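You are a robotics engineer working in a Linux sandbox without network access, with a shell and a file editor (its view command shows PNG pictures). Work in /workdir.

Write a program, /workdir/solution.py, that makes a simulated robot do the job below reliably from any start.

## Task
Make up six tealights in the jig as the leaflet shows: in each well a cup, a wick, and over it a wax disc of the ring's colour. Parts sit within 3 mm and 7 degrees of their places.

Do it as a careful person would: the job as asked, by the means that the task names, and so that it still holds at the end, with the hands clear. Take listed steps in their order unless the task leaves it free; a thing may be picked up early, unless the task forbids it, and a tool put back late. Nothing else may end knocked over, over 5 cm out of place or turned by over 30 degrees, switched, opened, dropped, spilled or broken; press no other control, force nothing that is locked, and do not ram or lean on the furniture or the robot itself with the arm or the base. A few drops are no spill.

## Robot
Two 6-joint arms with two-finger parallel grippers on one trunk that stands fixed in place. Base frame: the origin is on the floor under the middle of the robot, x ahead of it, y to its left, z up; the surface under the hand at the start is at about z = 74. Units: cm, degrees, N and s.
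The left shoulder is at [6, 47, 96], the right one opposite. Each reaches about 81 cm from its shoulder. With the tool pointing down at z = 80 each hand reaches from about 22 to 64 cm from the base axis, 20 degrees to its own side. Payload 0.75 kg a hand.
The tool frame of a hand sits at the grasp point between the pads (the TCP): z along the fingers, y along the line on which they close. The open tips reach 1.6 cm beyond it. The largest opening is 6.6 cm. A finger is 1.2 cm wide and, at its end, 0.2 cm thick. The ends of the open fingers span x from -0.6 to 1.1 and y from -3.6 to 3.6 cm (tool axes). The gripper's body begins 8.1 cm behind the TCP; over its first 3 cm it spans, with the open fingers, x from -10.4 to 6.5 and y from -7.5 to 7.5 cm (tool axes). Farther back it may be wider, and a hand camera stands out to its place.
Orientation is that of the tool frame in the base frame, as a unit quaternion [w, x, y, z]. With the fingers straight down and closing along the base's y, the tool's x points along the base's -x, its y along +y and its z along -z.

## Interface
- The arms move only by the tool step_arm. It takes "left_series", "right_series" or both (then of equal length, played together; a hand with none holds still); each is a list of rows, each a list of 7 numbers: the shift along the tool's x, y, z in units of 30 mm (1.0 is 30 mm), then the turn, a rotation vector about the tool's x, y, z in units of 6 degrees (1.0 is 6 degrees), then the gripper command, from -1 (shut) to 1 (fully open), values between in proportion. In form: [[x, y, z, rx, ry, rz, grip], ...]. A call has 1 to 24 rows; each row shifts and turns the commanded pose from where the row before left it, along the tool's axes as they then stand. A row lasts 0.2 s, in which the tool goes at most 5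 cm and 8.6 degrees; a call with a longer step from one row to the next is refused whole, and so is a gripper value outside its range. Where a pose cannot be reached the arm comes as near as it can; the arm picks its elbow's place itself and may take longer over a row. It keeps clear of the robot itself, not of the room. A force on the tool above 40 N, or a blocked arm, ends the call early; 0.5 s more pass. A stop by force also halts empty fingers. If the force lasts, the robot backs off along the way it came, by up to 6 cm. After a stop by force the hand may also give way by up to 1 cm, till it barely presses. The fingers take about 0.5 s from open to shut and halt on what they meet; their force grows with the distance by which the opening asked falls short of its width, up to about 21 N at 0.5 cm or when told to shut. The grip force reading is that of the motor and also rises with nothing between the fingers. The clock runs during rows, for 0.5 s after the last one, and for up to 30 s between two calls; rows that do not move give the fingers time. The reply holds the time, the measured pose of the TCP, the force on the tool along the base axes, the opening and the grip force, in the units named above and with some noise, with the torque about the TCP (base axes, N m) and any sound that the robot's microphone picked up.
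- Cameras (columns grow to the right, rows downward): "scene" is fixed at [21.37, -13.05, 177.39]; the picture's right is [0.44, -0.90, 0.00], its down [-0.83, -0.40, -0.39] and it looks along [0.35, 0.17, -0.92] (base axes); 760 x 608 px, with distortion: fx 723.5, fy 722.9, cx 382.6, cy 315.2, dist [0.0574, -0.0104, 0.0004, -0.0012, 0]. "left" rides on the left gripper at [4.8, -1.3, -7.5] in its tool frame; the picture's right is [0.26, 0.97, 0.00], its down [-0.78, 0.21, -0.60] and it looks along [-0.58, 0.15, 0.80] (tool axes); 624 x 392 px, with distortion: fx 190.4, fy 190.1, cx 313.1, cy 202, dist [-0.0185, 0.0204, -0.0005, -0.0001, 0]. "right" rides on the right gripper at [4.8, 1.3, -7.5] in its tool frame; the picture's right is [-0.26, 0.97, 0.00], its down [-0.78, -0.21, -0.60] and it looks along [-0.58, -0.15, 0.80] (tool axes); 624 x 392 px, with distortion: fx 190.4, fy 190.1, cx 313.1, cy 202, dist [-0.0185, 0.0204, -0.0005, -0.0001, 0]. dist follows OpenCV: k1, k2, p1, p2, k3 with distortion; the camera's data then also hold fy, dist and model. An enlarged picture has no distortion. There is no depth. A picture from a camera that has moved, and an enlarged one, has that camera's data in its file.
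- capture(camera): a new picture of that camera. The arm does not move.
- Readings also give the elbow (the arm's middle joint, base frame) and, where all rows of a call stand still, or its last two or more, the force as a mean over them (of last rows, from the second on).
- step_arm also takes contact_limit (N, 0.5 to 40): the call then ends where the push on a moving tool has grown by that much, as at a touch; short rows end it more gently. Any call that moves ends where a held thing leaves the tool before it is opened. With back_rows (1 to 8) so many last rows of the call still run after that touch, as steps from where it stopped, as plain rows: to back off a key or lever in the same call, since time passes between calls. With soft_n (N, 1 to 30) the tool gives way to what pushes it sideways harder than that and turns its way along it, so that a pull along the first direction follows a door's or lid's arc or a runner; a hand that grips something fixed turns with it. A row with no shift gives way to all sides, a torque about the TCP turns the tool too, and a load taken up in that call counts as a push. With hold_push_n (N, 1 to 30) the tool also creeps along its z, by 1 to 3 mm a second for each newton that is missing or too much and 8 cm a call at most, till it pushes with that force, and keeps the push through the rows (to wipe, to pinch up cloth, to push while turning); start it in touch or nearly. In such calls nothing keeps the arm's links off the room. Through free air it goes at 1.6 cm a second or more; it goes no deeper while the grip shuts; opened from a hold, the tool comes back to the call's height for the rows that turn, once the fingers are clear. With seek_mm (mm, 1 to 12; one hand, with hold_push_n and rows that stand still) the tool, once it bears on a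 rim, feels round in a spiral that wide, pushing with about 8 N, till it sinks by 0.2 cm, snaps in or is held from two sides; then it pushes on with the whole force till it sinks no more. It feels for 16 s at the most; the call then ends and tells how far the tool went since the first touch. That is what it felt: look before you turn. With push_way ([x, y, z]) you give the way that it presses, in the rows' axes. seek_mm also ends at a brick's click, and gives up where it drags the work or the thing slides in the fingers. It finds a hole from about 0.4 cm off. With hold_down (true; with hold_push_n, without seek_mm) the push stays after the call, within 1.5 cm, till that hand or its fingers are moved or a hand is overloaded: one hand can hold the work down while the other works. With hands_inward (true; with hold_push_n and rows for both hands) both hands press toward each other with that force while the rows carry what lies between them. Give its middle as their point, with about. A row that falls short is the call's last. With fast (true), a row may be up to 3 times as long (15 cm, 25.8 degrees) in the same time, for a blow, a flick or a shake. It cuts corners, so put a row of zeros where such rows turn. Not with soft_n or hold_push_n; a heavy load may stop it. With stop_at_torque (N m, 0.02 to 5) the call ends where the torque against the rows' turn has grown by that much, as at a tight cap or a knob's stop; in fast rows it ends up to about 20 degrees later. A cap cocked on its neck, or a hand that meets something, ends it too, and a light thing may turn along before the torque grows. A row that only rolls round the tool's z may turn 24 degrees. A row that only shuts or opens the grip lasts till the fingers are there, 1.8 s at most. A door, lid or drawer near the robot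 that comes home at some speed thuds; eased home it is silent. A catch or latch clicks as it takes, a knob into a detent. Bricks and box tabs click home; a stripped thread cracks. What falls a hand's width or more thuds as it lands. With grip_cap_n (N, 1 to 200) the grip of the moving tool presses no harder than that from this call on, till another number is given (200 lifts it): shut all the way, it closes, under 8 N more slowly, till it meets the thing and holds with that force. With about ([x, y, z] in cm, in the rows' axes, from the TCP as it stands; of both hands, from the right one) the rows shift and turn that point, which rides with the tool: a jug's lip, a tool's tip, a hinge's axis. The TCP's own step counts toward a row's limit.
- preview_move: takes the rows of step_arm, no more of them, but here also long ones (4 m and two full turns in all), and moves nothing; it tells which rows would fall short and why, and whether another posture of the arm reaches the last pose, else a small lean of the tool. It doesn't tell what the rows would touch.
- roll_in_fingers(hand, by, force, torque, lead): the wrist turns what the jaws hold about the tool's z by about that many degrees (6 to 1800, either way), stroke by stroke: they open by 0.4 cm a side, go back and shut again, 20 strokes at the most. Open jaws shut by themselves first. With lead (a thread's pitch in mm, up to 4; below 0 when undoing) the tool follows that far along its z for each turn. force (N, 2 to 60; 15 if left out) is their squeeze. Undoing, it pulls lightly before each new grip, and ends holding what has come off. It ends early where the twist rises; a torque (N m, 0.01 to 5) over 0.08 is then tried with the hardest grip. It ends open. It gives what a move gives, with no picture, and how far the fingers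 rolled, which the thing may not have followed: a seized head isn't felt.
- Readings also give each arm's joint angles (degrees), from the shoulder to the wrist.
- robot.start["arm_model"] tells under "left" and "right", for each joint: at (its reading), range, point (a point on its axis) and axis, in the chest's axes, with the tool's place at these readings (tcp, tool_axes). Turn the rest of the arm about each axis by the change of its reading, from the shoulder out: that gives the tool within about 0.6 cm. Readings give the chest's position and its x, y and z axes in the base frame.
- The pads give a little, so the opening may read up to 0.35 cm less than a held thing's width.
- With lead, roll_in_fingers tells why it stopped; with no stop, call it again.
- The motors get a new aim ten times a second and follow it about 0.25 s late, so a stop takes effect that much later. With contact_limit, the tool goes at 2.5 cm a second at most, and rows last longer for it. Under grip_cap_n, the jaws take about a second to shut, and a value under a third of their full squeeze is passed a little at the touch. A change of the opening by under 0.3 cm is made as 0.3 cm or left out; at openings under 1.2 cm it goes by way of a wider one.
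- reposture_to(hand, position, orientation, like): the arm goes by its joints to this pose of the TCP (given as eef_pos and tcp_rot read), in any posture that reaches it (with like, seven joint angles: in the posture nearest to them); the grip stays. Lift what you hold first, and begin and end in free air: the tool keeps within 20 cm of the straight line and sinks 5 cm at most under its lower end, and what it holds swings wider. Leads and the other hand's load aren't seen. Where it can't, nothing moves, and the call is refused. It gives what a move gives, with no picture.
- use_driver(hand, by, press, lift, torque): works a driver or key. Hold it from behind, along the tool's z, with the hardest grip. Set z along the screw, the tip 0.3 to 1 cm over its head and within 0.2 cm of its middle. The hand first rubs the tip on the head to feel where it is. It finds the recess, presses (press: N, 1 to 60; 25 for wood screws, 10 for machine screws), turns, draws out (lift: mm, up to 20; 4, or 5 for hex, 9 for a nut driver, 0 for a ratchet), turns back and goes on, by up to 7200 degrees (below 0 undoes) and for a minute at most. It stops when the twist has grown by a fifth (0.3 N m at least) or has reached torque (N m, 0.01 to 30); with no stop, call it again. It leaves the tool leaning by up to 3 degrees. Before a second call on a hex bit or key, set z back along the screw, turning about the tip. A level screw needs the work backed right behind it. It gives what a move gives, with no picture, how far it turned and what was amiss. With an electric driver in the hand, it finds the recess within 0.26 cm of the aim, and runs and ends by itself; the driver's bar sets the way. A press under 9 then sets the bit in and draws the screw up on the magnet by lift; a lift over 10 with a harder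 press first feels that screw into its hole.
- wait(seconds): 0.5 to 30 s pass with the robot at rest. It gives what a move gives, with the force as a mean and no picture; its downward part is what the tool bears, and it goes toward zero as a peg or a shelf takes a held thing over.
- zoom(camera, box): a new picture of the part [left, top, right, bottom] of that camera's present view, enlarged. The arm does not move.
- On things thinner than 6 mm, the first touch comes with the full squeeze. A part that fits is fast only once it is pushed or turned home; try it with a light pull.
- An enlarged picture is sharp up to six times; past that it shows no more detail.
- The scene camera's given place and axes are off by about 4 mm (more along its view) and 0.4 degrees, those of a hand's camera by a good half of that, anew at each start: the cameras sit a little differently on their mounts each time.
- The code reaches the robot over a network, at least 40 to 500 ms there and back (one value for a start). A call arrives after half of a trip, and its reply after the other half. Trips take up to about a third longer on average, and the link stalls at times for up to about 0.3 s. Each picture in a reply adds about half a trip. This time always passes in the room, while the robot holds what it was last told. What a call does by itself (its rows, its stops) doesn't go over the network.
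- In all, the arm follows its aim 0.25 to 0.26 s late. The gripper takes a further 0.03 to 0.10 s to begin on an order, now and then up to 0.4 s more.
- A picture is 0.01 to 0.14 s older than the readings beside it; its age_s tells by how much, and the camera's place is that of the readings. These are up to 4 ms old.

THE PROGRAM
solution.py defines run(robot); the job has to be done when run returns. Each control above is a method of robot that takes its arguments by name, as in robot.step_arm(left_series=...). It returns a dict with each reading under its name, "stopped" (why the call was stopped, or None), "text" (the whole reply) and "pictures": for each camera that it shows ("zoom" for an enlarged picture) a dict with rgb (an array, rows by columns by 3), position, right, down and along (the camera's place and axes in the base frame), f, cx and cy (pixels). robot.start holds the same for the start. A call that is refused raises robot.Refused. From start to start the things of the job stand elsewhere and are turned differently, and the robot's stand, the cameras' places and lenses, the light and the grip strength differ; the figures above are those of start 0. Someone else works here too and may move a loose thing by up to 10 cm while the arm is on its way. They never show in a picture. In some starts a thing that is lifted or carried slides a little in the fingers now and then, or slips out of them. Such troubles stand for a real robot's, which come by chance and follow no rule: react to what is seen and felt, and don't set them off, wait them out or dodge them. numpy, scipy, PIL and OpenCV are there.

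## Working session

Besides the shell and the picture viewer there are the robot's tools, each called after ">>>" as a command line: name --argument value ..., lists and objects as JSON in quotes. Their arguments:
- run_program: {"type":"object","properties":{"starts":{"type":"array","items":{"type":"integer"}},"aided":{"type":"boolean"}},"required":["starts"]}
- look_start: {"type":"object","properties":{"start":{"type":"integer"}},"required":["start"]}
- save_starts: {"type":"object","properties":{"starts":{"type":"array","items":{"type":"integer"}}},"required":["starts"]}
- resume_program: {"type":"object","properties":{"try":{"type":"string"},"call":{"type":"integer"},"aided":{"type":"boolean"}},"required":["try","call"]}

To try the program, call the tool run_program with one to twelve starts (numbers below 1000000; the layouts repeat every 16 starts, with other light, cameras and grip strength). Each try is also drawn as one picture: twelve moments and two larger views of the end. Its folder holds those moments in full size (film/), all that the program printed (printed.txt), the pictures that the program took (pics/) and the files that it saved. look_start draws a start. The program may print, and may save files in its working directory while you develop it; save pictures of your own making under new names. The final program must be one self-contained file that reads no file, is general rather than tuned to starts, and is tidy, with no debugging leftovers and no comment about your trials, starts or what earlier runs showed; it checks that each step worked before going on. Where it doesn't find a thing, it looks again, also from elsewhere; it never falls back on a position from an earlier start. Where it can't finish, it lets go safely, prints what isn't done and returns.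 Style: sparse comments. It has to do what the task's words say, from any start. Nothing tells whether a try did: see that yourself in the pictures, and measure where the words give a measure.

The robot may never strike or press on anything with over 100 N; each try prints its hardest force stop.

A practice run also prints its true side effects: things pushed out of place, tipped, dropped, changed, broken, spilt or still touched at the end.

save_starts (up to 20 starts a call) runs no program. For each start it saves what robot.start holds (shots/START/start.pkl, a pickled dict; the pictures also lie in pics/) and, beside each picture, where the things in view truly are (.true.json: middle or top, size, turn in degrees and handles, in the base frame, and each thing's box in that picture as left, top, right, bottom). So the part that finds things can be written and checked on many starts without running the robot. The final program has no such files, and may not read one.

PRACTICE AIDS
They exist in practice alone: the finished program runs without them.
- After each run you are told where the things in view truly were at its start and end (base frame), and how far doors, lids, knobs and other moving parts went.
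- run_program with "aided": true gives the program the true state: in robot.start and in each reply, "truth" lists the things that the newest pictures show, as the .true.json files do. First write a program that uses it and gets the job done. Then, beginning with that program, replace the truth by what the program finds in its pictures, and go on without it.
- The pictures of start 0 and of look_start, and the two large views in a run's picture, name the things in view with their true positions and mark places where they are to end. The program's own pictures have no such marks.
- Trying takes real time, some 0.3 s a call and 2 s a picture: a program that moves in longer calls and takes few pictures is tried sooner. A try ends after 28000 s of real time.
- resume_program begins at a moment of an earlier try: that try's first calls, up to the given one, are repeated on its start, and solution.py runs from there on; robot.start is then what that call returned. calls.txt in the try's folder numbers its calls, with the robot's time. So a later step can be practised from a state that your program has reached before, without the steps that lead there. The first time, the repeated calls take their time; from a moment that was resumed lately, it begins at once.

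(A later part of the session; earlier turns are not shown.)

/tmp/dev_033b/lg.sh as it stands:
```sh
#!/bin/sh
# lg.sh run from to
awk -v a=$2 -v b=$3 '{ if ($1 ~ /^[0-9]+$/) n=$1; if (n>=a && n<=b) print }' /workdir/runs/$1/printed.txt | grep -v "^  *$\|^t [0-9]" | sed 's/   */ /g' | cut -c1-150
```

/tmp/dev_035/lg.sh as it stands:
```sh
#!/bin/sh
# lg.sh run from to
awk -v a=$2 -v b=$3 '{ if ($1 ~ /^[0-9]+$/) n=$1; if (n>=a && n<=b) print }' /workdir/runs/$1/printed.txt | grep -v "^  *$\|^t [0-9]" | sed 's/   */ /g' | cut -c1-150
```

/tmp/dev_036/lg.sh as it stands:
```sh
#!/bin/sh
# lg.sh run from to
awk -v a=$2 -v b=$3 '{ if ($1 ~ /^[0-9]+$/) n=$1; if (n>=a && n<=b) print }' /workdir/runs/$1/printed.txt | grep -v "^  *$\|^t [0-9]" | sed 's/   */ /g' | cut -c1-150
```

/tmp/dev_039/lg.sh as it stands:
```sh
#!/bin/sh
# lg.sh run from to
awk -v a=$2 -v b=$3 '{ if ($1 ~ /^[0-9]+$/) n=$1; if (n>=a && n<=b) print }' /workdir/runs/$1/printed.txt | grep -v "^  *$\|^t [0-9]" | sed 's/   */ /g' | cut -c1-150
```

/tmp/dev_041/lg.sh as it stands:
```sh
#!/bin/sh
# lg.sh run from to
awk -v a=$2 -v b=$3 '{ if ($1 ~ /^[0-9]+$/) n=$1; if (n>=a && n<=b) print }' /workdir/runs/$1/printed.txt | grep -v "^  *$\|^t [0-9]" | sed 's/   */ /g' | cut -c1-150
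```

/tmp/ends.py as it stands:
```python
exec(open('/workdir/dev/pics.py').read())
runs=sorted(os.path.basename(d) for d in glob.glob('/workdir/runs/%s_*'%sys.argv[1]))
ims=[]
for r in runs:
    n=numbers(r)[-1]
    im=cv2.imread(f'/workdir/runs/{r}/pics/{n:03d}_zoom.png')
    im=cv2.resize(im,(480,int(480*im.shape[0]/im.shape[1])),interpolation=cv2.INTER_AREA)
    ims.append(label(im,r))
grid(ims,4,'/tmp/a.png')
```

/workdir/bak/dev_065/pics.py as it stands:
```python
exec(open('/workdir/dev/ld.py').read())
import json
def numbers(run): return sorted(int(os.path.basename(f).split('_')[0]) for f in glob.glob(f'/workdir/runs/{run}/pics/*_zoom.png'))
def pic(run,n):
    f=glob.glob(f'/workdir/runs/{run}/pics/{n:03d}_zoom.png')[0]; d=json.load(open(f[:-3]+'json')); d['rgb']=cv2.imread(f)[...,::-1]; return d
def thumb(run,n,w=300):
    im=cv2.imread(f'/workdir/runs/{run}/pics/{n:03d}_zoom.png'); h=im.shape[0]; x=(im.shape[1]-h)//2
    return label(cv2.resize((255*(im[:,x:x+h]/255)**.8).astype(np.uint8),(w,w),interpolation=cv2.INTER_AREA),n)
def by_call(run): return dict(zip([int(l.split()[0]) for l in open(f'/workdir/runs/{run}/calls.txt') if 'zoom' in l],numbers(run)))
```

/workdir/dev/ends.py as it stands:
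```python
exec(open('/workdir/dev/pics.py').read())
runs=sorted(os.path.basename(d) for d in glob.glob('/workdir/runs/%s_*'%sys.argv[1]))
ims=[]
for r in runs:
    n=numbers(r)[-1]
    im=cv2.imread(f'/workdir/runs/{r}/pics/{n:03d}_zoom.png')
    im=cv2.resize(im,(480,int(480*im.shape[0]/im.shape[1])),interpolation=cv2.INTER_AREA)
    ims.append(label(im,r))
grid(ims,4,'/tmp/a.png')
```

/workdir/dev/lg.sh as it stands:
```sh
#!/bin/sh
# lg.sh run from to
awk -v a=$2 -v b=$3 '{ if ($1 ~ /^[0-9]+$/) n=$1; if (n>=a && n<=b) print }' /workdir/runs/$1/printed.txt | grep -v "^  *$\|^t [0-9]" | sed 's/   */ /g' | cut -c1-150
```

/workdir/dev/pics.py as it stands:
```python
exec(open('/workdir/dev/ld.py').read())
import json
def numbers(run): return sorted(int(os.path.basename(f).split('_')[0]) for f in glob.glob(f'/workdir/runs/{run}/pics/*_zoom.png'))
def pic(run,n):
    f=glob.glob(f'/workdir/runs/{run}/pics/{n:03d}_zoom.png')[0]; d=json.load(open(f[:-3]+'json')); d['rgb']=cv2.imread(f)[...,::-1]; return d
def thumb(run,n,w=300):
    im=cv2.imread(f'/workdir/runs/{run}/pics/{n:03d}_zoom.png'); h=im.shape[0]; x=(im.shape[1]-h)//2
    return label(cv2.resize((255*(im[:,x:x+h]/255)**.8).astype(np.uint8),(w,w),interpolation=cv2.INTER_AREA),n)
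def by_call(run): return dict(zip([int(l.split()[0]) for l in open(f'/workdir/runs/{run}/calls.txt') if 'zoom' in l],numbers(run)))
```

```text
                                                                                                                                                                                                                                                                                                                                                                                                                                                                                                                                                                                                                                                                                                                                                                                                                                                                                                                                                                                                                                                                                                                                                                                                                                                                                                                                                                                                                                                                                                                                                                                                                                                                                                                                                                                                                                                                                                                                                                            
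white [ 0.01 -0.02  0.  ] t 1546 placed 18 events:

start 113: the program ran to its end; ended at 1404 s after 934 calls; force stops 0; side effects: none; picture: runs/066_start113/film.png
truly, at the start (base frame, cm): tealight jig middle [53.5, 3.0, 75.1], turned -90.0 degrees; tealight cup middle [48.4, 41.4, 75.3], turned -42.0 degrees; wick middle [68.5, 18.9, 75.7], turned 135.0 degrees; cream wax disc middle [66.9, -20.2, 75.5], turned -146.0 degrees; tealight cup middle [40.5, 17.5, 75.3], turned 85.0 degrees; wick middle [49.0, 21.9, 76.6], turned -37.0 degrees; red wax disc middle [55.4, -11.3, 75.3], turned 118.0 degrees; tealight cup middle [58.7, 41.4, 75.3], turned 176.0 degrees; wick middle [61.7, 36.2, 76.6], turned -13.0 degrees; green wax disc middle [54.5, -30.0, 75.5], turned -90.0 degrees; tealight cup middle [67.3, 39.4, 75.6], turned -118.0 degrees; wick middle [49.6, -13.9, 76.6], turned 137.0 degrees; red wax disc middle [41.4, -11.5, 75.2], turned -23.0 degrees; tealight cup middle [55.6, 35.5, 75.6], turned 101.0 degrees; wick middle [57.3, -23.1, 76.6], turned 32.0 degrees; green wax disc middle [67.5, -10.6, 75.1], turned -51.0 degrees
truly, at the end (base frame, cm): tealight jig middle [52.4, 3.0, 75.1], turned -91.0 degrees; tealight cup middle [49.2, 9.6, 76.3], turned -114.0 degrees; wick middle [55.5, 3.0, 77.4], turned 97.0 degrees; cream wax disc middle [49.2, 9.6, 76.3], turned -113.0 degrees; tealight cup middle [55.7, 9.5, 76.3], turned 89.0 degrees; wick middle [49.1, 9.6, 77.4], turned -80.0 degrees; red wax disc middle [55.6, 9.5, 76.3], turned 115.0 degrees; tealight cup middle [48.9, -3.5, 76.3], turned 82.0 degrees; wick middle [55.6, 9.5, 77.4], turned -47.0 degrees; green wax disc middle [48.9, -3.5, 76.3],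 turned -62.0 degrees; tealight cup middle [55.5, -3.6, 76.3], turned 180.0 degrees; wick middle [55.4, -3.6, 77.4], turned 139.0 degrees; red wax disc middle [49.0, 3.1, 76.3], turned -66.0 degrees; tealight cup middle [55.6, 2.9, 76.3], turned 44.0 degrees; wick middle [49.0, 3.1, 77.4], turned 67.0 degrees; green wax disc middle [55.5, 2.9, 76.3], turned -101.0 degrees
ATED 3 <disc [37.56  1.98 75.72] t0@-144 s0.55> off [-0.04 -0.06 -0.04]
 355  1332 stroke [27.49  0.37 76.2 ] [0.89 0.46] 6.00 False from [34.29  1.52 76.2 ] -80.45
 356  1349 stroke [32.29  2.43 76.24] [0.99 0.1 ] 6.00 False from [39.16  3.13 76.24] -84.19
 357  1365 stroke [37.86  4.76 76.32] [0.98 0.2 ] 4.50 False from [45.02  4.11 76.32] -78.68
 358  1380 stroke [41.47 11.9  76.25] [ 0.98 -0.19] 4.50 False from [49.28  4.61 76.25] -83.24
 359  1395 stroke [47.2  14.79 76.25] [-0.09 -1.  ] 2.25 False from [51.77  4.14 76.25] -95.17
                                                                                                                                                                                                                                                                                                                                                                                                                                                                                                                                                                                                                                                                                                                                                                                                                                                                                                                                                                                                                                                                                                                                                                                                                                                                                                                                                                                                                                                                                                                                            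                                                                                                                                                                                                                                                                                                                                                                                                                                
white [-0.01  0.01  0.01] t 1403 placed 18 events: 252 SA

start 114: the program ran to its end; ended at 1317 s after 828 calls; force stops 0; side effects: none; picture: runs/066_start114/film.png
truly, at the start (base frame, cm): tealight jig middle [53.5, -2.0, 75.1], turned -90.0 degrees; tealight cup middle [64.8, 26.1, 75.6], turned 158.0 degrees; wick middle [54.6, 11.7, 75.7], turned 0.0 degrees; cream wax disc middle [47.9, -18.2, 75.5], turned 171.0 degrees; tealight cup middle [50.0, 34.1, 75.6], turned -154.0 degrees; wick middle [45.7, 12.1, 75.7], turned 140.0 degrees; red wax disc middle [41.2, -16.4, 75.1], turned 50.0 degrees; tealight cup middle [67.2, 15.7, 75.6], turned -44.0 degrees; wick middle [54.0, 27.6, 76.6], turned 61.0 degrees; green wax disc middle [61.7, -37.6, 75.5], turned 35.0 degrees; tealight cup middle [59.0, 33.1, 75.6], turned 140.0 degrees; wick middle [50.0, -23.6, 76.6], turned 48.0 degrees; red wax disc middle [68.6, -27.5, 75.2], turned -42.0 degrees; tealight cup middle [48.6, 22.7, 75.6], turned -170.0 degrees; wick middle [58.7, -22.3, 76.6], turned 95.0 degrees; green wax disc middle [61.4, -30.8, 75.5], turned 83.0 degrees
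truly, at the end (base frame, cm): tealight jig middle [52.3, -2.5, 75.1], turned -87.0 degrees; tealight cup middle [49.5, -9.3, 76.3], turned 105.0 degrees; wick middle [55.5, -2.4, 77.4], turned -13.0 degrees; cream wax disc middle [55.9, -8.9, 76.3], turned -158.0 degrees; tealight cup middle [48.6, 3.8, 76.3], turned -177.0 degrees; wick middle [55.1, 4.3, 77.4], turned 122.0 degrees; red wax disc middle [48.9, -2.8, 76.3], turned 31.0 degrees; tealight cup middle [56.0, -8.9, 76.3], turned -90.0 degrees; wick middle [48.5, 3.8, 77.4], turned 27.0 degrees; green wax disc middle [49.4, -9.3, 76.3], turned 94.0 degrees; tealight cup middle [49.0, -2.7, 76.3], turned 97.0 degrees; wick middle [55.9, -8.9, 77.4], turned 82.0 degrees; red wax disc middle [55.1, 4.2, 76.3], turned 65.0 degrees; tealight cup middle [55.2, 4.2, 76.3], turned -177.0 degrees; wick middle [49.0, -2.8, 77.4], turned 137.0 degrees; green wax disc middle [55.5, -2.3, 76.3], turned 134.0 degrees
28 SEATED 0 <disc [32.14  7.07 75.67] t0@121 s0.70> off [ 0.03 -0.06 -0.1 ]
 338  1245 stroke [27.6   1.1  76.21] [ 0.9  -0.44] 6.00 False from [34.43  0.1  76.21] -98.30
 339  1262 stroke [32.82 -0.95 76.15] [ 1.   -0.06] 6.00 False from [39.7  -1.39 76.15] -93.62
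 340  1279 stroke [38.51 -0.99 76.12] [ 0.89 -0.45] 6.00 False from [45.34 -2.02 76.12] -98.61
 341  1293 stroke [43.97 -9.51 76.16] [0.96 0.29] 3.00 False from [51.01 -3.56 76.16] -91.35
 342  1308 stroke [ 48.14 -13.82  76.11] [0.23 0.97] 1.50 False from [52.77 -3.19 76.11] -85.13
                                                                                                                                                                                                                                                                                                                                                                                                                                                                                                                                                                                                                                                                                                                                                                                                                                                                                                                                                                                                                                                                                                                                                                                                                                                                                                                                                                                                                                                                                                                                                                                                                                                                                                                                                                                                                                                                                                                                                                            
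white [0.03 0.03 0.02] t 1316 placed 18 events:

start 115: the program ran to its end; ended at 1934 s after 1193 calls; force stops 0; side effects: none; picture: runs/066_start115/film.png
truly, at the start (base frame, cm): tealight jig middle [56.7, -4.0, 75.1], turned 180.0 degrees; tealight cup middle [45.8, 30.9, 75.6], turned -90.0 degrees; wick middle [65.8, 37.2, 74.4], turned -148.0 degrees; cream wax disc middle [58.2, -20.0, 75.5], turned 164.0 degrees; tealight cup middle [41.5, 11.9, 75.3], turned -83.0 degrees; wick middle [66.8, 10.8, 74.4], turned -146.0 degrees; red wax disc middle [49.0, -21.1, 75.5], turned -92.0 degrees; tealight cup middle [62.0, 12.3, 75.4], turned 71.0 degrees; wick middle [60.1, 34.2, 76.6], turned 172.0 degrees; green wax disc middle [55.5, -31.1, 75.5], turned -100.0 degrees; tealight cup middle [55.7, 32.2, 75.6], turned 10.0 degrees; wick middle [59.7, -28.7, 76.6], turned 174.0 degrees; red wax disc middle [63.1, -34.2, 75.5], turned -113.0 degrees; tealight cup middle [66.7, 28.0, 75.6], turned 53.0 degrees; wick middle [66.1, -39.1, 76.6], turned 109.0 degrees; green wax disc middle [66.9, -17.4, 75.3], turned 14.0 degrees
truly, at the end (base frame, cm): tealight jig middle [56.3, -4.8, 75.1], turned 176.0 degrees; tealight cup middle [50.0, -1.0, 76.3], turned -130.0 degrees; wick middle [56.5, -1.5, 77.4], turned -109.0 degrees; cream wax disc middle [63.1, -2.1, 76.3], turned -159.0 degrees; tealight cup middle [56.6, -1.5, 76.3], turned -57.0 degrees; wick middle [63.0, -2.1, 77.4], turned 21.0 degrees; red wax disc middle [62.6, -8.6, 76.3], turned -76.0 degrees; tealight cup middle [62.6, -8.6, 76.3], turned 96.0 degrees; wick middle [49.9, -1.1, 77.4], turned 144.0 degrees; green wax disc middle [56.0, -8.1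, 76.3], turned -53.0 degrees; tealight cup middle [49.5, -7.7, 76.3], turned -26.0 degrees; wick middle [49.5, -7.6, 77.4], turned -112.0 degrees; red wax disc middle [56.5, -1.6, 76.3], turned -55.0 degrees; tealight cup middle [56.1, -8.1, 76.3], turned 24.0 degrees; wick middle [56.0, -8.1, 77.4], turned 170.0 degrees; green wax disc middle [50.0, -1.1, 76.3], turned 118.0 degrees
ke [ 42.46 -10.99  76.17] [ 1.   -0.08] 3.00 False from [53.09 -6.34 76.17] -4.80
 514  1925 stroke [ 51.45 -13.05  76.18] [-0.01  1.  ] 2.25 False from [55.44 -6.09 76.18] 0.82
                                                                                                                                                                                                                                                                                                                                                                                                                                                                                                                                                                                                                                                                                                                                                                                                                                                                                                                                                                                                                                                                                                                                                                                                                                                                                                                                                                                                                                                                                                                                                                                                                                                                                                                                                                                                                                                                                                          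                                                                  
white [-0.02  0.02  0.  ] t 1933 placed 18 events: 178 SA; 229 SA; 235 STOPPED stopped in row 2 (left; 235 stopped in row 2 (left hand): the held thing left the tool; the commanded pose is now the measured one; 265 the wick is not in the fingers as it was; 267 no wick there; 297 the wick is not in the fingers as it was; 299 no wick there; 329 the wick is not in the fingers as it was; 331 no wick there; 364 SA; 426 SA

start 116: the program ran to its end; ended at 1695 s after 1020 calls; force stops 1, the hardest at 40 N; side effects: none; picture: runs/066_start116/film.png
truly, at the start (base frame, cm): tealight jig middle [46.2, -2.8, 75.1], turned -2.0 degrees; tealight cup middle [48.0, 40.9, 75.4], turned 144.0 degrees; wick middle [68.6, 37.9, 75.7], turned 162.0 degrees; cream wax disc middle [54.7, -23.3, 75.5], turned -88.0 degrees; tealight cup middle [47.3, 29.0, 75.6], turned 90.0 degrees; wick middle [62.8, 16.6, 75.7], turned 167.0 degrees; red wax disc middle [46.2, -17.4, 75.5], turned -167.0 degrees; tealight cup middle [47.3, 22.0, 75.6], turned 90.0 degrees; wick middle [59.3, 34.1, 76.6], turned 164.0 degrees; green wax disc middle [58.7, -30.1, 75.5], turned 114.0 degrees; tealight cup middle [64.2, 34.3, 75.6], turned 73.0 degrees; wick middle [62.5, -25.6, 76.6], turned -175.0 degrees; red wax disc middle [67.3, -32.4, 75.5], turned -131.0 degrees; tealight cup middle [60.0, 28.1, 75.6], turned -16.0 degrees; wick middle [48.7, -29.6, 76.6], turned -155.0 degrees; green wax disc middle [52.6, -14.8, 75.5], turned 112.0 degrees
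truly, at the end (base frame, cm): tealight jig middle [45.9, -2.7, 75.1], turned -8.0 degrees; tealight cup middle [39.7, 1.5, 76.3], turned 11.0 degrees; wick middle [46.1, 0.6, 77.4], turned 86.0 degrees; cream wax disc middle [52.7, -0.3, 76.3], turned -65.0 degrees; tealight cup middle [46.2, 0.6, 76.3], turned 44.0 degrees; wick middle [52.7, -0.2, 77.4], turned 139.0 degrees; red wax disc middle [45.3, -5.9, 76.3], turned -161.0 degrees; tealight cup middle [52.8, -0.3, 76.3], turned 48.0 degrees; wick middle [39.7, 1.4, 77.4], turned 77.0 degrees; green wax disc middle [51.8, -6.8, 76.3], turned 130.0 degrees; tealight cup middle [51.9, -6.8, 76.3], turned 8.0 degrees; wick middle [45.3, -6.0, 77.4], turned -159.0 degrees; red wax disc middle [39.8, 1.5, 76.3], turned -64.0 degrees; tealight cup middle [38.8, -5.0, 76.3], turned -84.0 degrees; wick middle [38.8, -5.1, 77.4], turned -127.0 degrees; green wax disc middle [46.2, 0.5, 76.3], turned 128.0 degrees
2 -0.38] 6.00 False from [34.5   1.62 76.2 ] -4.39
 421  1668 stroke [27.45  4.3  76.19] [ 0.91 -0.42] 4.50 False from [37.23  0.3  76.19] -7.05
 422  1685 stroke [30.81  1.66 76.19] [ 0.89 -0.45] 5.25 False from [40.68 -1.23 76.19] -8.60
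                                                                                                                                                                                                                                                                                                                                                                                                                                                                                                                                                                                                                                                                                                                                                                                                                                                                                                                                                                                                                                                                                                                                                                                                                                                                                                                                                                                                                                                                                                                                                                                                                                                                                                                                                                                                                                                                                                                                                                            
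white [ 0.04 -0.01  0.  ] t 1694 placed 18 events: 217 SA; 226 the wick is not in the fingers as it was; 226 STOPPED stopped in row 1 (righ; 226 stopped in row 1 (right hand): the force on the tool passed its limit at 40 N (the readings are from after the stop); the commanded pose is now the measured one; 259 SA; 318 the disc is not in the fingers as it was
```

```bash
cd /workdir && ls && wc -l dev/p?_*.py solution.py && python3 dev/ends.py 066
```

```text
__pycache__
bak
build.sh
dev
pics
runs
shots
solution.py
start0
   122 dev/p1_geom.py
   237 dev/p2_arm.py
   217 dev/p3_see.py
   257 dev/p4_parts.py
   342 dev/p5_plan.py
   306 dev/p6_job.py
   424 dev/p7_do.py
  2030 solution.py
  3935 total
```

View /tmp/a.png

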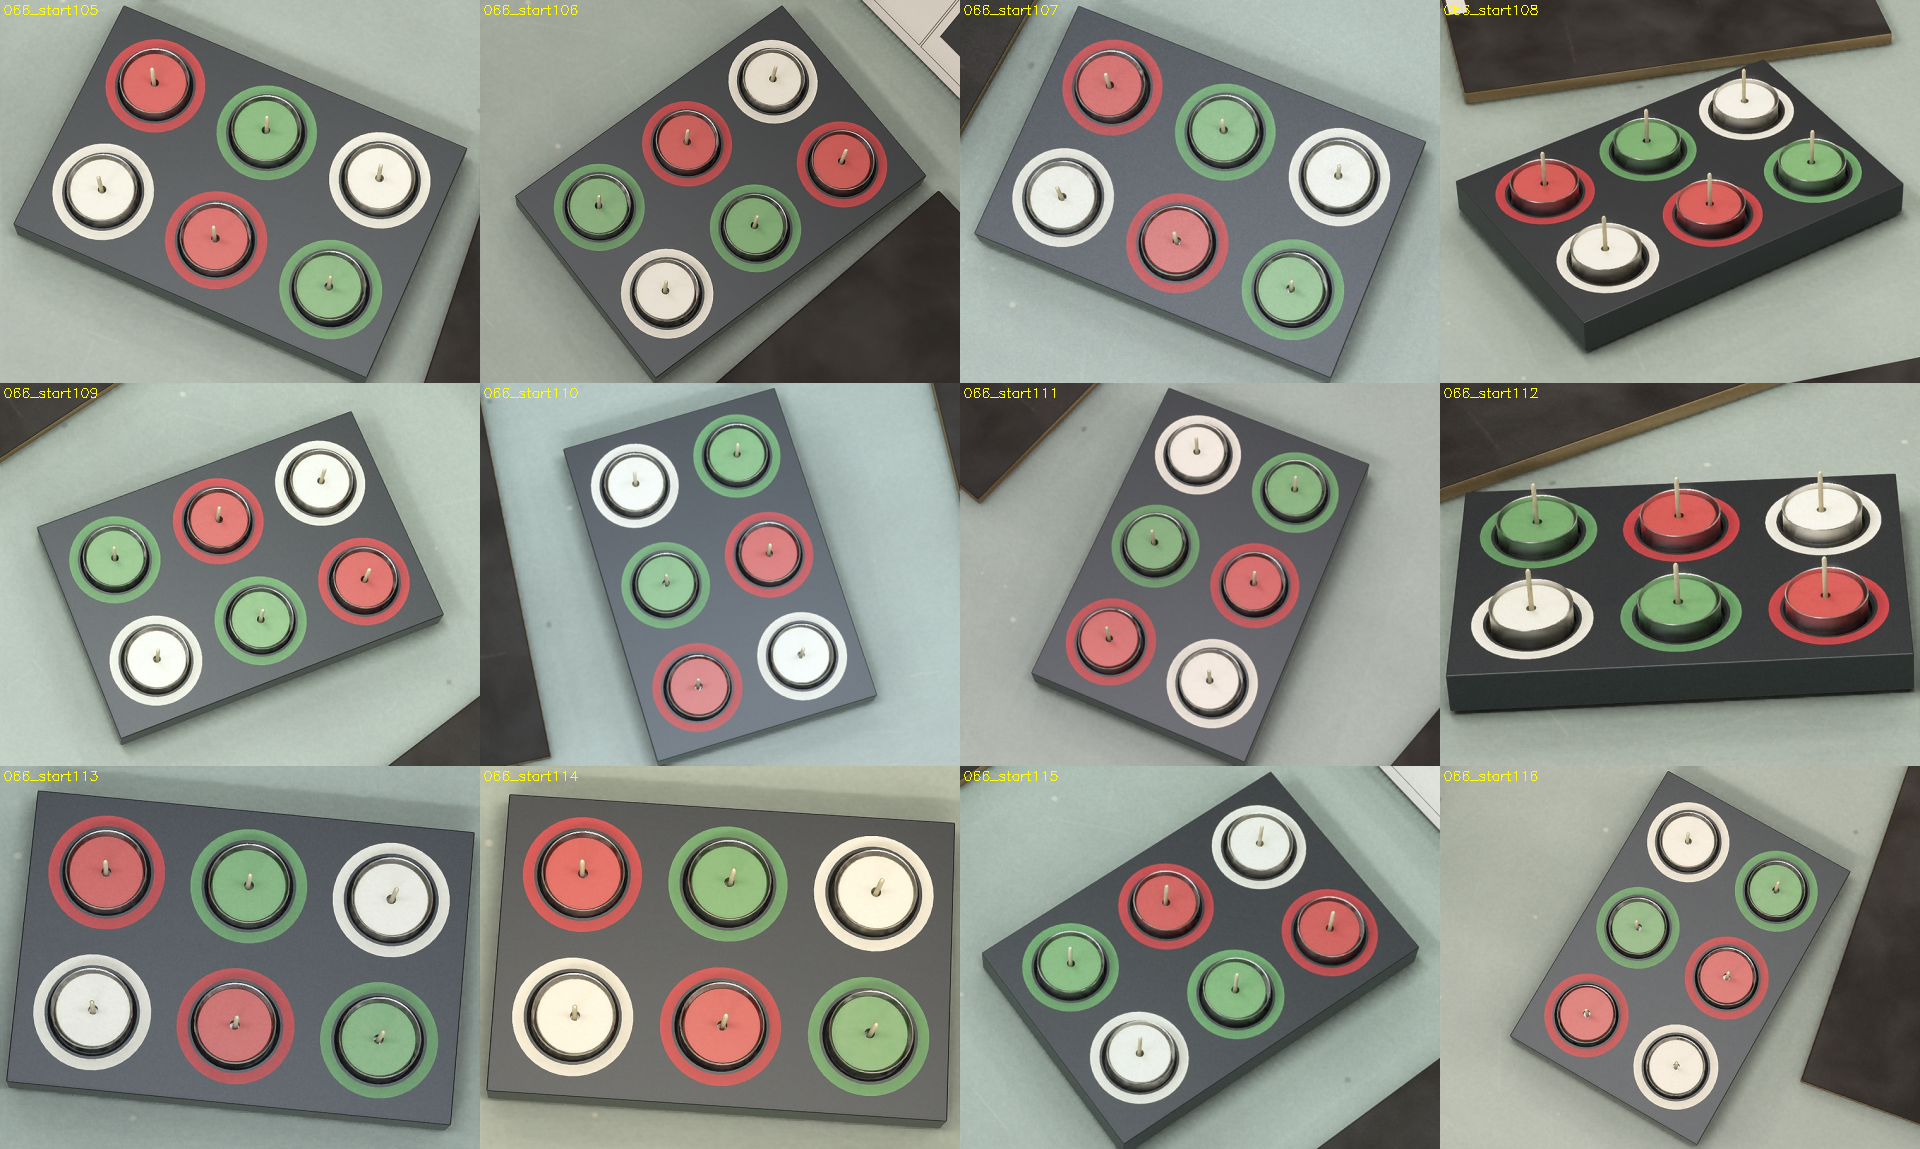

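```bash
cd /workdir && sh dev/lg.sh 066_start116 205 245 | cut -c1-260
```

```text
 207 876 ident <wick [ 67.49 -18. 74.62] t101@2 s0.50> hover -0.10
 208 876 grasp right FACE tilt 34 beta 120 [0.35 0.27 1.81] q [ 19. 11. -28. 28. 47. -75.] room [-0.4]
 210 886 ident <wick [ 67.5 -18.01 74.6 ] t101@3 s0.58> hover -0.12
 211 886 grasp right FACE tilt 34 beta 120 [0.35 0.27 1.81] q [ 19. 11. -27. 28. 48. -76.] room [-0.4]
 211 900 settle [2.2 1.4 4.8] (0.1, 0.06, 6) [15.2, 5.4, 11.1]
 213 908 held [ 0.32 -0. 2.08] beta 90 d [-0.47 -0. 0.05] 0.5 deg s0.51 w 0.00
 214 921 settle [ 0.6 -1. -0.4] (0.3, 0.08, 4) [-3.2, -5.6, 7.0]
 216 930 ident <wick [ 32.67 -17.01 74.76] t101@-2 s0.64> hover 0.04
 217 930 set aside
 219 940 ident <wick [ 32.72 -16.99 74.7 ] t101@-2 s0.62> hover -0.02
 220 940 grasp right tilt 26 beta 75 [1.44 0. 1.91] q [ 37. 34. -74. 20. 72. 31.] room [0.08]
 222 949 ident <wick [ 32.75 -16.99 74.85] t101@-2 s0.69> hover 0.12
 223 949 grasp right tilt 26 beta 75 [1.44 0. 1.91] q [ 37. 34. -73. 20. 72. 31.] room [0.08]
 223 961 settle [-0.3 0.2 0.1] (0.1, 0.06, 6) [-7.1, -5.2, -1.2]
 225 969 held [0.94 0. 1.78] beta 74 d [-0.43 0. -0.15] 0.6 deg s0.16 w 0.00
the wick is not in the fingers as it was
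 226 989 settle [ 0.2 -0.3 0.2] (0.3, 0.08, 4) [-5.6, -1.4, -0.9]
 226 990 STOPPED stopped in row 1 (right hand): the force on the tool passed its limit at 40 N (the readings are from after the stop); the commanded p
stopped in row 1 (right hand): the force on the tool passed its limit at 40 N (the readings are from after the stop); the commanded pose is now the me
```

```bash
cd /workdir && cat dev/p7_do.py
```

```text
class Job(Bench):
    """The handling."""
    WORK = np.array([33.0, 0.0, Jig.TOP])  # where both arms reach all wells from above

    def __init__(self, robot):
        super().__init__(robot)
        self.troubles = Lost, Stopped, robot.Refused
        self.home, self.held, self.width, self.tried = None, None, 0, []

    def shove(self, arm, goal, tolerance, twist):
        """Slide the jig with a fingertip till it is at the goal (place, yaw) within the tolerances."""
        def remaining(offset, turned):
            far = np.maximum(abs(offset) - tolerance / 2, 0)
            return far / 3.5 + np.maximum(deg(abs(turned)) - twist / 2 - 1.5 * far, 0) / 12

        self.use(arm)
        goal = complex(*goal[0][:2]), goal[1]
        for _ in range(18):
            if abs(complex(*self.jig.p[:2]) - goal[0]) < tolerance and deg(abs(wrap(self.jig.yaw - goal[1]))) < twist:
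                return
            heights = self.table.heights([part for part in self.loose if self.well_under(part) is None], False)
            stroke = next_stroke(self.table, heights, arm.chain.shoulder, goal, remaining, self.lacking(CUP))
            if stroke is None:
                return
            point, way, length, hooked = stroke
            self.stroke(arm, point, way, length, hooked)
            self.jig.p = self.jig.p + 0.7 * length * way
            self.follow_jig(arm)
        raise Lost('the jig does not slide into place')

    def stroke(self, arm, point, way, length, hooked):
        """One push or pull. A pull makes the soft arm rise, so it bears down as the load comes on."""
        R = leans(arm, point)
        tips, sides = (np.vstack([x, x * [1, -1, 1]]) @ np.swapaxes(R, 1, 2) for x in (TIP, FINGER_POINTS))
        offset = -tips.mean(1) * [1, 1, 0] - (tips[..., 2].min(1) + (0.55 if hooked else 0.9))[:, None] * UP
        tips, sides = tips + offset[:, None], sides + offset[:, None]
        lead = np.where(sides[..., 2] < 0.1, sides @ way, 0).max(1)[:, None] * way
        start, end = point + offset - (2 * way if hooked else lead + 0.6 * way), point + offset - lead + length * way
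        wedging = 0 if hooked else lead @ way - (tips @ way).max(1)  # a finger's flank would press the jig down
        cost = (np.maximum((0 if hooked else 0.5) - R[..., 2] @ way, 0) / 0.2) ** 2 + 8 * wedging
        for p, things in ((start, self.loose + self.placed), (end + 1.5 * way, self.loose)):
            self.table.beware(self.table.heights(things, with_jig=False))
            cost += strain(arm, p, R) - 40 * np.minimum(self.table.room(p, R, [0]), 0)
        start, end, R, arm.opening = start[cost.argmin()], end[cost.argmin()], R[cost.argmin()], 0.0
        arm.travel(start + 4 * UP, R, 82)
        arm.move(start, R, 1.2, learn=False)
        against = max(way @ unit((arm.chain.shoulder - point) * [1, 1, 0]), 0)
        press = (2.5 * against + 0.3 * hooked) * UP
        try:
            aim = end + (0.8 + 2 * against) * way - press
            arm.move([start + way, start + (1 + 2 * against) * way - press, aim], R, 0.6, learn=False)
            short = (end - arm.pose()[0]) @ way
            if short > 0.2:
                arm.move(aim + min(short, 1.5) * way, R, 0.6, learn=False)
        except Stopped:
            pass
        back = arm.pose()[0] - 0.5 * way
        arm.move([back, back + 4.5 * UP], R, learn=False)

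    def follow_jig(self, arm):
        arm.opening = OPEN
        arm.travel(*self.lookout(arm, self.jig.p, 10), 82)
        sight = self.sight_jig(arm, 5, 35)
        if sight:
            self.jig.place(*sight[:2])
        else:
            self.find_jig()
            self.use(arm)

    def over(self, p):
        return np.r_[p[:2], max(p[2] + 2.5, self.HOVER)]

    def choose_grasp(self, arm, part, well, like):
        """The best tool pose on the part, by preference one that can also seat it, and the width there."""
        shape, seat = part.shape, self.seat(part.shape, well)
        self.beware(well)
        onward = grasps(arm, self.table, replace(seat, p=seat.p + (shape.drop - 0.05) * UP), 0)[2].min(0)
        self.beware(shift=np.clip(self.table.hover(part), -0.3, 0.3) - 0.1 * (part.tilt > 60))
        p, R, cost = grasps(arm, self.table, part, 0.7)
        cost += HOLDS[shape][2] + np.minimum(onward, 7) + unlike(R, like)
        best = np.unravel_index(cost.argmin(), cost.shape)
        if np.isinf(cost[best]) or self.hangs(part, 1):
            self.loose.append(part)
            self.doubted.append(part.middle)
            raise Lost(f'no room to grip the {shape.name}')
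        return p[best], R[best], HOLDS[shape][3][best[1]]

    def pick(self, arm, part, well):
        """Take the part up, unless a close look shows that it sits in a well already."""
        self.use(arm)
        self.beware()
        (above, looking), like = self.lookout(arm, part.middle, 6), None
        for _ in range(4):
            part = self.examine(arm, part, above, looking)
            if part is None:
                return
            p, R, self.width = self.choose_grasp(arm, part, well, like)
            if unlike(R, looking) < 0.6:
                break
            above, looking, like = self.over(p), R, R
        self.reach_down(arm, p, R, self.width)
        self.held = centred(replace(part, in_cup=False).relative(*arm.pose()))
        arm.fingers(0, SQUEEZE)
        arm.move([p + unit(UP - R[2, 1] * R[:, 1]), self.over(p)], R, 1.2)
        self.inspect(arm, self.over(p), R)

    def reach_down(self, arm, p, R, width):
        arm.opening, way = width + SPARE, unit(UP - R[2, 1] * R[:, 1])
        arm.travel(self.over(p), R, self.HOVER)
        arm.move(p + 1.8 * way, R, 1.2)
        arm.move(p + 0.4 * way, R, 0.8)
        arm.settle(p, 0.1, 0.06, 6, keep_pressing=True)

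    def inspect(self, arm, p, R):
        """Go to the pose, and see where the part is in the fingers against two backgrounds."""
        views = []
        for point in (arm.within_reach(p + 1.6 * (R[:, 0] + arm.outward * R[:, 1]) * [1, 1, 0], R), p):
            self.go(arm, point, R)
            view = arm.look(cube(self.held.carried(*arm.pose()).middle, 2.2))
            views.append(view.relative(*view.tool))
        held = locate(self.held, views)
        if held.score < (0.38 if held.shape is CUP else 0.27) or abs(arm.width - self.width) > 0.6:
            raise Lost(f'the {held.shape.name} is not in the fingers as it was')
        self.held = held

    def choose_delivery(self, arm, goal, drop, like=None, tilt=0):
        """Tool poses that bring the held part to the goal, or as near over it as the hand has room, with costs."""
        held = self.held
        p, R = deliveries(held, goal, arm.pose()[1] if like is None else like, tilt)
        if tilt:
            p = p + (goal.p[2] - held.carried(p[0], R[0]).surface()[:, 2].min()) * UP
        lift = np.maximum(-self.table.room(p, R, (self.width, self.width + SPARE)), 0)
        return p + lift[:, None] * UP, R, np.where(lift < drop, strain(arm, p, R) + 4 * lift + unlike(R, like), np.inf)

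    def release(self, arm, R):
        """Let go, and look where the part has come to rest."""
        part, p, self.held = self.held.carried(*arm.pose()), arm.pose()[0], None
        self.latest = part.p
        arm.fingers(self.width + SPARE)
        arm.move([p + UP, self.over(p)], R, 1.2)
        part = self.table.rest(part, part.middle + UP)
        try:
            part = self.examine(arm, part, self.over(p), R)
        except self.troubles:
            self.loose.append(replace(part, score=0.3))
            raise
        if part:
            self.loose.append(part)

    def examine(self, arm, part, p, R):
        """Look at a part from both sides; gives it as it lies, or nothing if it is now counted as placed."""
        well = self.next_well(part)
        for attempt in range(5):
            views = self.look_twice(arm, part, p, R)
            if self.claim(part, views):
                return None
            if attempt == 4 or part.shape is not DISC or well is None:
                break
            disc = replace(self.in_seat(self.seat(DISC, well), views), colour=part.colour)
            if disc.score < 0.5 or not self.hangs(disc, 1.6) or not any(self.credible(disc, view) for view in views):
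                break
            on_rim = disc.p[2] + DISC.radius * np.sin(rad(disc.tilt)) > self.seat(CUP, well).p[2] + CUP.height - 0.25
            (self.unhook if on_rim else self.press_home)(arm, well, disc)
        return self.identify(part, views)

    def hangs(self, part, most):
        """Whether the part is a disc that has stuck in its cup, at most so far over its seat."""
        well = self.next_well(part)
        if part.shape is not DISC or well is None:
            return False
        offset = part.middle - self.seat(DISC, well).middle
        return norm(offset[:2]) < 0.6 and 0.2 < offset[2] < most

    def press_home(self, arm, well, disc):
        """Push down a disc that is wedged in its cup, with a fingertip on its high side and one on its low side."""
        way = unit(disc.axis * [1, 1, 0])
        yaws = np.arctan2(way[1], way[0]) + rad([60, 90, 120, -60, -90, -120])
        R = (about(2, yaws)[:, None] @ about(1, rad(np.arange(-30, 31, 6))) @ TOOL_DOWN).reshape(-1, 3, 3)
        tips = TIP @ np.swapaxes(R, 1, 2)
        p = self.seat(DISC, well).p + (DISC.height - tips[..., 2].min(1))[:, None] * UP - tips.mean(1) * [1, 1, 0]
        cost = strain(arm, p, R) + 10 * (R[..., 0] @ way) ** 2 + 4 * abs(R[:, 2, 0])
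        p, R, arm.opening = p[cost.argmin()], R[cost.argmin()], 2.0
        arm.travel(self.over(p), R, self.HOVER)
        arm.move(p + 1.4 * UP, R, 1.2)
        arm.settle(p + 1.4 * UP, 0.08, 0.2, 6)
        arm.move([p, p - 0.7 * UP], R, 0.3, learn=False)
        arm.move([p + 1.4 * UP, self.over(p)], R, 1.2, learn=False)

    def unhook(self, arm, well, disc):
        """Level a disc that hangs on the rim of its cup by lifting the wick, and draw it off toward its low side."""
        way = unit(disc.axis * [1, 1, 0])
        self.beware(well, others=[disc])
        wick = self.seat(WICK, well)
        p, R, cost = grasps(arm, self.table, replace(wick, p=wick.p + 0.8 * UP), 0.2)
        cost += HOLDS[WICK][2] - 2 * abs(R[..., 1] @ way)
        best = np.unravel_index(cost.argmin(), cost.shape)
        if cost[best] > 15:
            return
        p, R = p[best], R[best]
        self.reach_down(arm, p, R, 0.3)
        arm.fingers(0, SQUEEZE)
        try:
            arm.move(p + 1.3 * UP, R, 0.5, learn=False)
            arm.settle(p + 1.3 * UP, 0.2, 0.15, 2)
            arm.move(p + np.outer([1.3, 0.7, 0.5], UP) + np.outer([0.35, 0.3, 0], way), R, 0.3, learn=False)
            arm.move(p + 0.15 * UP, R, 0.3, learn=False)
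        finally:
            arm.fingers(0.3 + SPARE)
        arm.move([p + 1.5 * UP, self.over(p)], R, 1.2)

    def set_aside(self, arm):
        """Stand the part on a free spot within easy reach, or else lay it there so that the next grip can."""
        held, gaps, points = self.held, self.table.gaps(self.table.heights(self.loose)), self.table.points
        reach = norm(points[..., :2] - arm.chain.shoulder[:2], axis=-1)
        merit = np.minimum(gaps, 9) - 0.5 * abs(reach - 42) - 0.3 * abs(norm(points - self.jig.p, axis=-1) - 25)
        for place in self.tried:
            merit -= 5 * (norm((points - place)[..., :2], axis=-1) < 5)
        spot = Part(held.shape, np.r_[points.reshape(-1, 3)[merit.argmax(), :2], TABLE + 0.1], np.eye(3))
        self.tried.append(spot.p)
        self.beware()
        for tilt in (0, 8, 16, 24, 32, 45, 60, 75, 90, 100):
            p, R, cost = self.choose_delivery(arm, spot, 0.15, tilt=tilt)
            if tilt > 40 and held.shape is WICK:
                for k in np.flatnonzero(np.isfinite(cost))[::2]:
                    axis = unit(R[k] @ held.axis * [1, 1, 0]) * 0.98 - 0.19 * UP
                    lying = Part(WICK, spot.p + 0.65 * UP, upright(axis))
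                    cost[k] += min((grasps(arm, self.table, lying, 0.1)[2] + HOLDS[WICK][2]).min(), 50) - 100
            if np.isfinite(cost.min()):
                break
        else:
            raise Lost(f'no way to set the {held.shape.name} down')
        p, R = p[cost.argmin()], R[cost.argmin()]
        arm.travel(self.over(p), R)
        arm.move(p + 0.4 * UP, R, 0.5)
        arm.settle(p, 0.3, 0.08, 4)
        self.tried = []
        self.release(arm, R)

    def check_jig(self, arm, well):
        """Look at the jig past the held part."""
        part = self.held.carried(*arm.pose())
        view = arm.look(cube(self.jig.wells[well], np.array([6, 6, 0])))
        p, R, quality = self.fit_jig(view, self.jig.p, self.jig.R, [part], stiffness=(1, 1, 1, 1e7, 1e7, 3e4))
        if quality < 0.25:
            raise Lost('the jig has been moved')
        self.jig.place(p, R)

    def wick_tip(self, well, views):
        views = [view.without(self.held.carried(*view.tool).surface(), 0.1) for view in views]
        wick = self.stacks[well].pop(WICK).carried(self.jig.p, self.jig.R)
        if not self.claim(wick, views):
            self.loose.append(wick)
            raise Lost('the wick no longer stands in its place')
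        wick = self.stacks[well][WICK].carried(self.jig.p, self.jig.R)
        return wick.p + WICK.height * wick.axis

    def insert(self, arm, well):
        """Seat the held part in the well or, where this grip does not allow it, set it down for another."""
        shape, R = self.held.shape, None
        for stage in range(2):
            self.beware(well)
            seat = self.seat(shape, well)
            p, R, cost = self.choose_delivery(arm, seat, shape.drop + 0.1 * stage, R)
            if np.isinf(cost.min()):
                return self.set_aside(arm)
            p, R = p[cost.argmin()], R[cost.argmin()]
            if stage:
                break
            above = p + (self.HOVER + 0.2 - self.held.carried(p, R).p[2] - 1.4 * (shape is not DISC)) * UP
            views = []
            for side in (4, -4) * (shape is DISC):
                self.go(arm, arm.within_reach(above + (side * R[:, 1] - R[:, 0]) * [1, 1, 0], R), R)
                views.append(arm.look(cube(seat.p + 1.5 * UP, 2)))
            self.inspect(arm, above, R)
            self.check_jig(arm, well)
        end = self.held.carried(p, R).p
        self.visits.append((shape, well))
        if shape is CUP:
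            R = self.steer(arm, seat.p + (Jig.DEPTH + 0.25) * UP, R, 0.06, 0.15, 10)
            R = self.steer(arm, end + 0.03 * UP, R, 0.12, 0.1, 3)
        elif shape is WICK:
            end[2] = max(end[2], seat.p[2] + 0.2)
            R = self.steer(arm, seat.p + 1.8 * UP, R, 0.3, 0.5, 3)
            R = self.steer(arm, end, R, 0.05, 0.08, 12)
        else:
            R = self.sink(arm, seat, end[2] - 0.06, self.thread(arm, self.wick_tip(well, views), R))
        self.release(arm, R)

    def steer(self, arm, point, R, *precision):
        """Bring the underside of the held part to the point; gives the orientation that the tool has come to."""
        arm.move(point - R @ self.held.p, R, 0.5)
        arm.settle(point, *precision, point=self.held.p)
        return arm.pose()[1]

    def thread(self, arm, tip, R):
        """Pass the hole of the disc over the tip of the wick, which first enters the hollow under it."""
        R = self.steer(arm, tip + 0.25 * UP, R, 0.15, 0.2, 4)
        R = self.steer(arm, tip - HOLLOW * UP + 0.3 * arm.arc(self.held.p), R, 0.05, 0.1, 16)
        if not arm.dip(self.held.p, tip[2] - HOLLOW - 0.45) or self.gave_way(arm):
            raise Lost('the wick has missed the hole in the disc')
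        return R

    def sink(self, arm, seat, lowest, R):
        """Feel for the mouth of the cup till the disc goes into it level, as far as the fingertips have room."""
        mouth, aside = seat.p + (CUP.height - DISC.seat) * UP, 0
        for step in (*0.18 * heading(rad([0, 120, 240, 60, 180, 300])), 0, 0, 0):
            R = self.steer(arm, mouth + aside + 0.2 * arm.arc(self.held.p), R, 0.05, 0.12, 16)
            sunk, aside = arm.dip(self.held.p, max(mouth[2] - 0.45, lowest)), step
            if self.gave_way(arm):
                aside = 0.12 * unit(R @ self.held.axis * [1, 1, 0])
                _, turned, cost = self.choose_delivery(arm, seat, 1.4, R)
                if np.isinf(cost[0]):
                    raise Lost('the disc has swung in the fingers')
                R = turned[0]
            elif sunk:
                break
        return R

    def gave_way(self, arm):
        """Whether the held part has swung or slid in the fingers; if so, its new pose is kept."""
        view = arm.look(cube(self.held.carried(*arm.pose()).middle, 2.6))
        held = locate(self.held, [view.relative(*view.tool)])
        moved = angle_between(held.axis, self.held.axis) > 5 or norm(held.middle - self.held.middle) > 0.2
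        if moved:
            self.held = held
        return moved

    def transfer(self, shape):
        """Take the nearest part of this kind one step nearer to its well."""
        def effort(task):
            part, well = task
            shoulder = self.nearest_arm(part.p).chain.shoulder
            blocked = any(norm(other.middle - self.jig.wells[well]) < 4.2 for other in self.loose if other is not part)
            return norm(part.p - shoulder) + 0.1 * norm(self.jig.wells[well] - shoulder) + 200 * blocked \
                + 30 * (self.doubts(part.middle) + self.visits.count((shape, well))) + 100 * max(0.6 - part.score, 0)

        if not self.wanted(shape) or self.missing(shape) and shape not in self.searched_in_vain:
            self.search(shape)
        part, well = min(self.wanted(shape), key=effort)
        arm, self.latest = self.nearest_arm(part.p), part.p
        self.loose.remove(part)
        self.pick(arm, part, well)
        if self.held:
            self.insert(arm, well)

    def get_clear(self):
        """After a mishap, lift the hand and set down what it may still hold: shut fingers can hide a thin part."""
        arm = self.busy
        if arm:
            p, R = arm.pose()
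            self.latest = p
            arm.move(self.over(p), R, 1.2, learn=False)
            if self.held and (self.held.shape is not DISC or arm.width > 0.5):
                self.set_aside(arm)
            self.held = None

    def persist(self, step, done, patience):
        """Repeat a step till the work is done, taking stock anew after each mishap."""
        shaken, best, idle = False, 0, 0
        while not done() and idle < patience:
            try:
                if shaken:
                    self.get_clear()
                    self.survey()
                shaken = False
                step()
            except self.troubles as trouble:
                print(trouble)
                shaken = True
                if 'left the tool' in str(trouble) and self.busy.width < 0.5:
                    self.held = None
            best, idle = max(best, len(self.placed)), 0 if len(self.placed) > best else idle + 1
        return done()

    def begin(self):
        for arm in self.arms:
            arm.come_round()
            arm.park()
        self.survey()
        self.home, self.latest = (self.jig.p, self.jig.yaw), self.jig.p

    def advance(self):
        if norm(self.jig.p - self.WORK) > 4:
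            arm = self.nearest_arm(self.jig.p)
            if not arm.sightings:
                self.calibrate(arm, 4)
            self.shove(arm, (self.WORK, self.home[1]), 2.6, 20)
        for arm in self.arms:
            if len(arm.sightings) < 7:
                self.find_jig()
                self.calibrate(arm, 10)
        self.transfer(next(shape for shape in SHAPES if self.lacking(shape)))

    def jig_is_home(self):
        return norm(self.jig.p - self.home[0]) < 2.5 and deg(abs(wrap(self.jig.yaw - self.home[1]))) < 14

    def put_jig_back(self):
        for arm in sorted(self.arms, key=lambda arm: norm(self.home[0] - arm.chain.shoulder)):
            if arm.sightings and not self.jig_is_home():
                self.shove(arm, self.home, 1.8, 10)
        self.audit()

    def do(self):
        if not self.persist(self.begin, lambda: self.home is not None, 3):
            print('Not done: nothing is made up, as the jig was not found.')
            return
        for _ in range(2):
            finished = self.persist(self.advance, lambda: not self.lacking(DISC) or self.searched_in_vain[3:], 20)
            self.persist(self.get_clear, lambda: self.held is None, 3)
            self.persist(self.put_jig_back, self.jig_is_home, 4)
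            if not finished or not self.lacking(DISC):
                break
        if not self.jig_is_home():
            print('Not done: the jig is not back in its place.')
        self.persist(lambda: self.use(None), lambda: self.busy is None, 3)
        for shape in SHAPES:
            if self.lacking(shape):
                print(f'Not done: {len(self.lacking(shape))} of the wells lack their {shape.name}.')


def run(robot):
    Job(robot).do()
```

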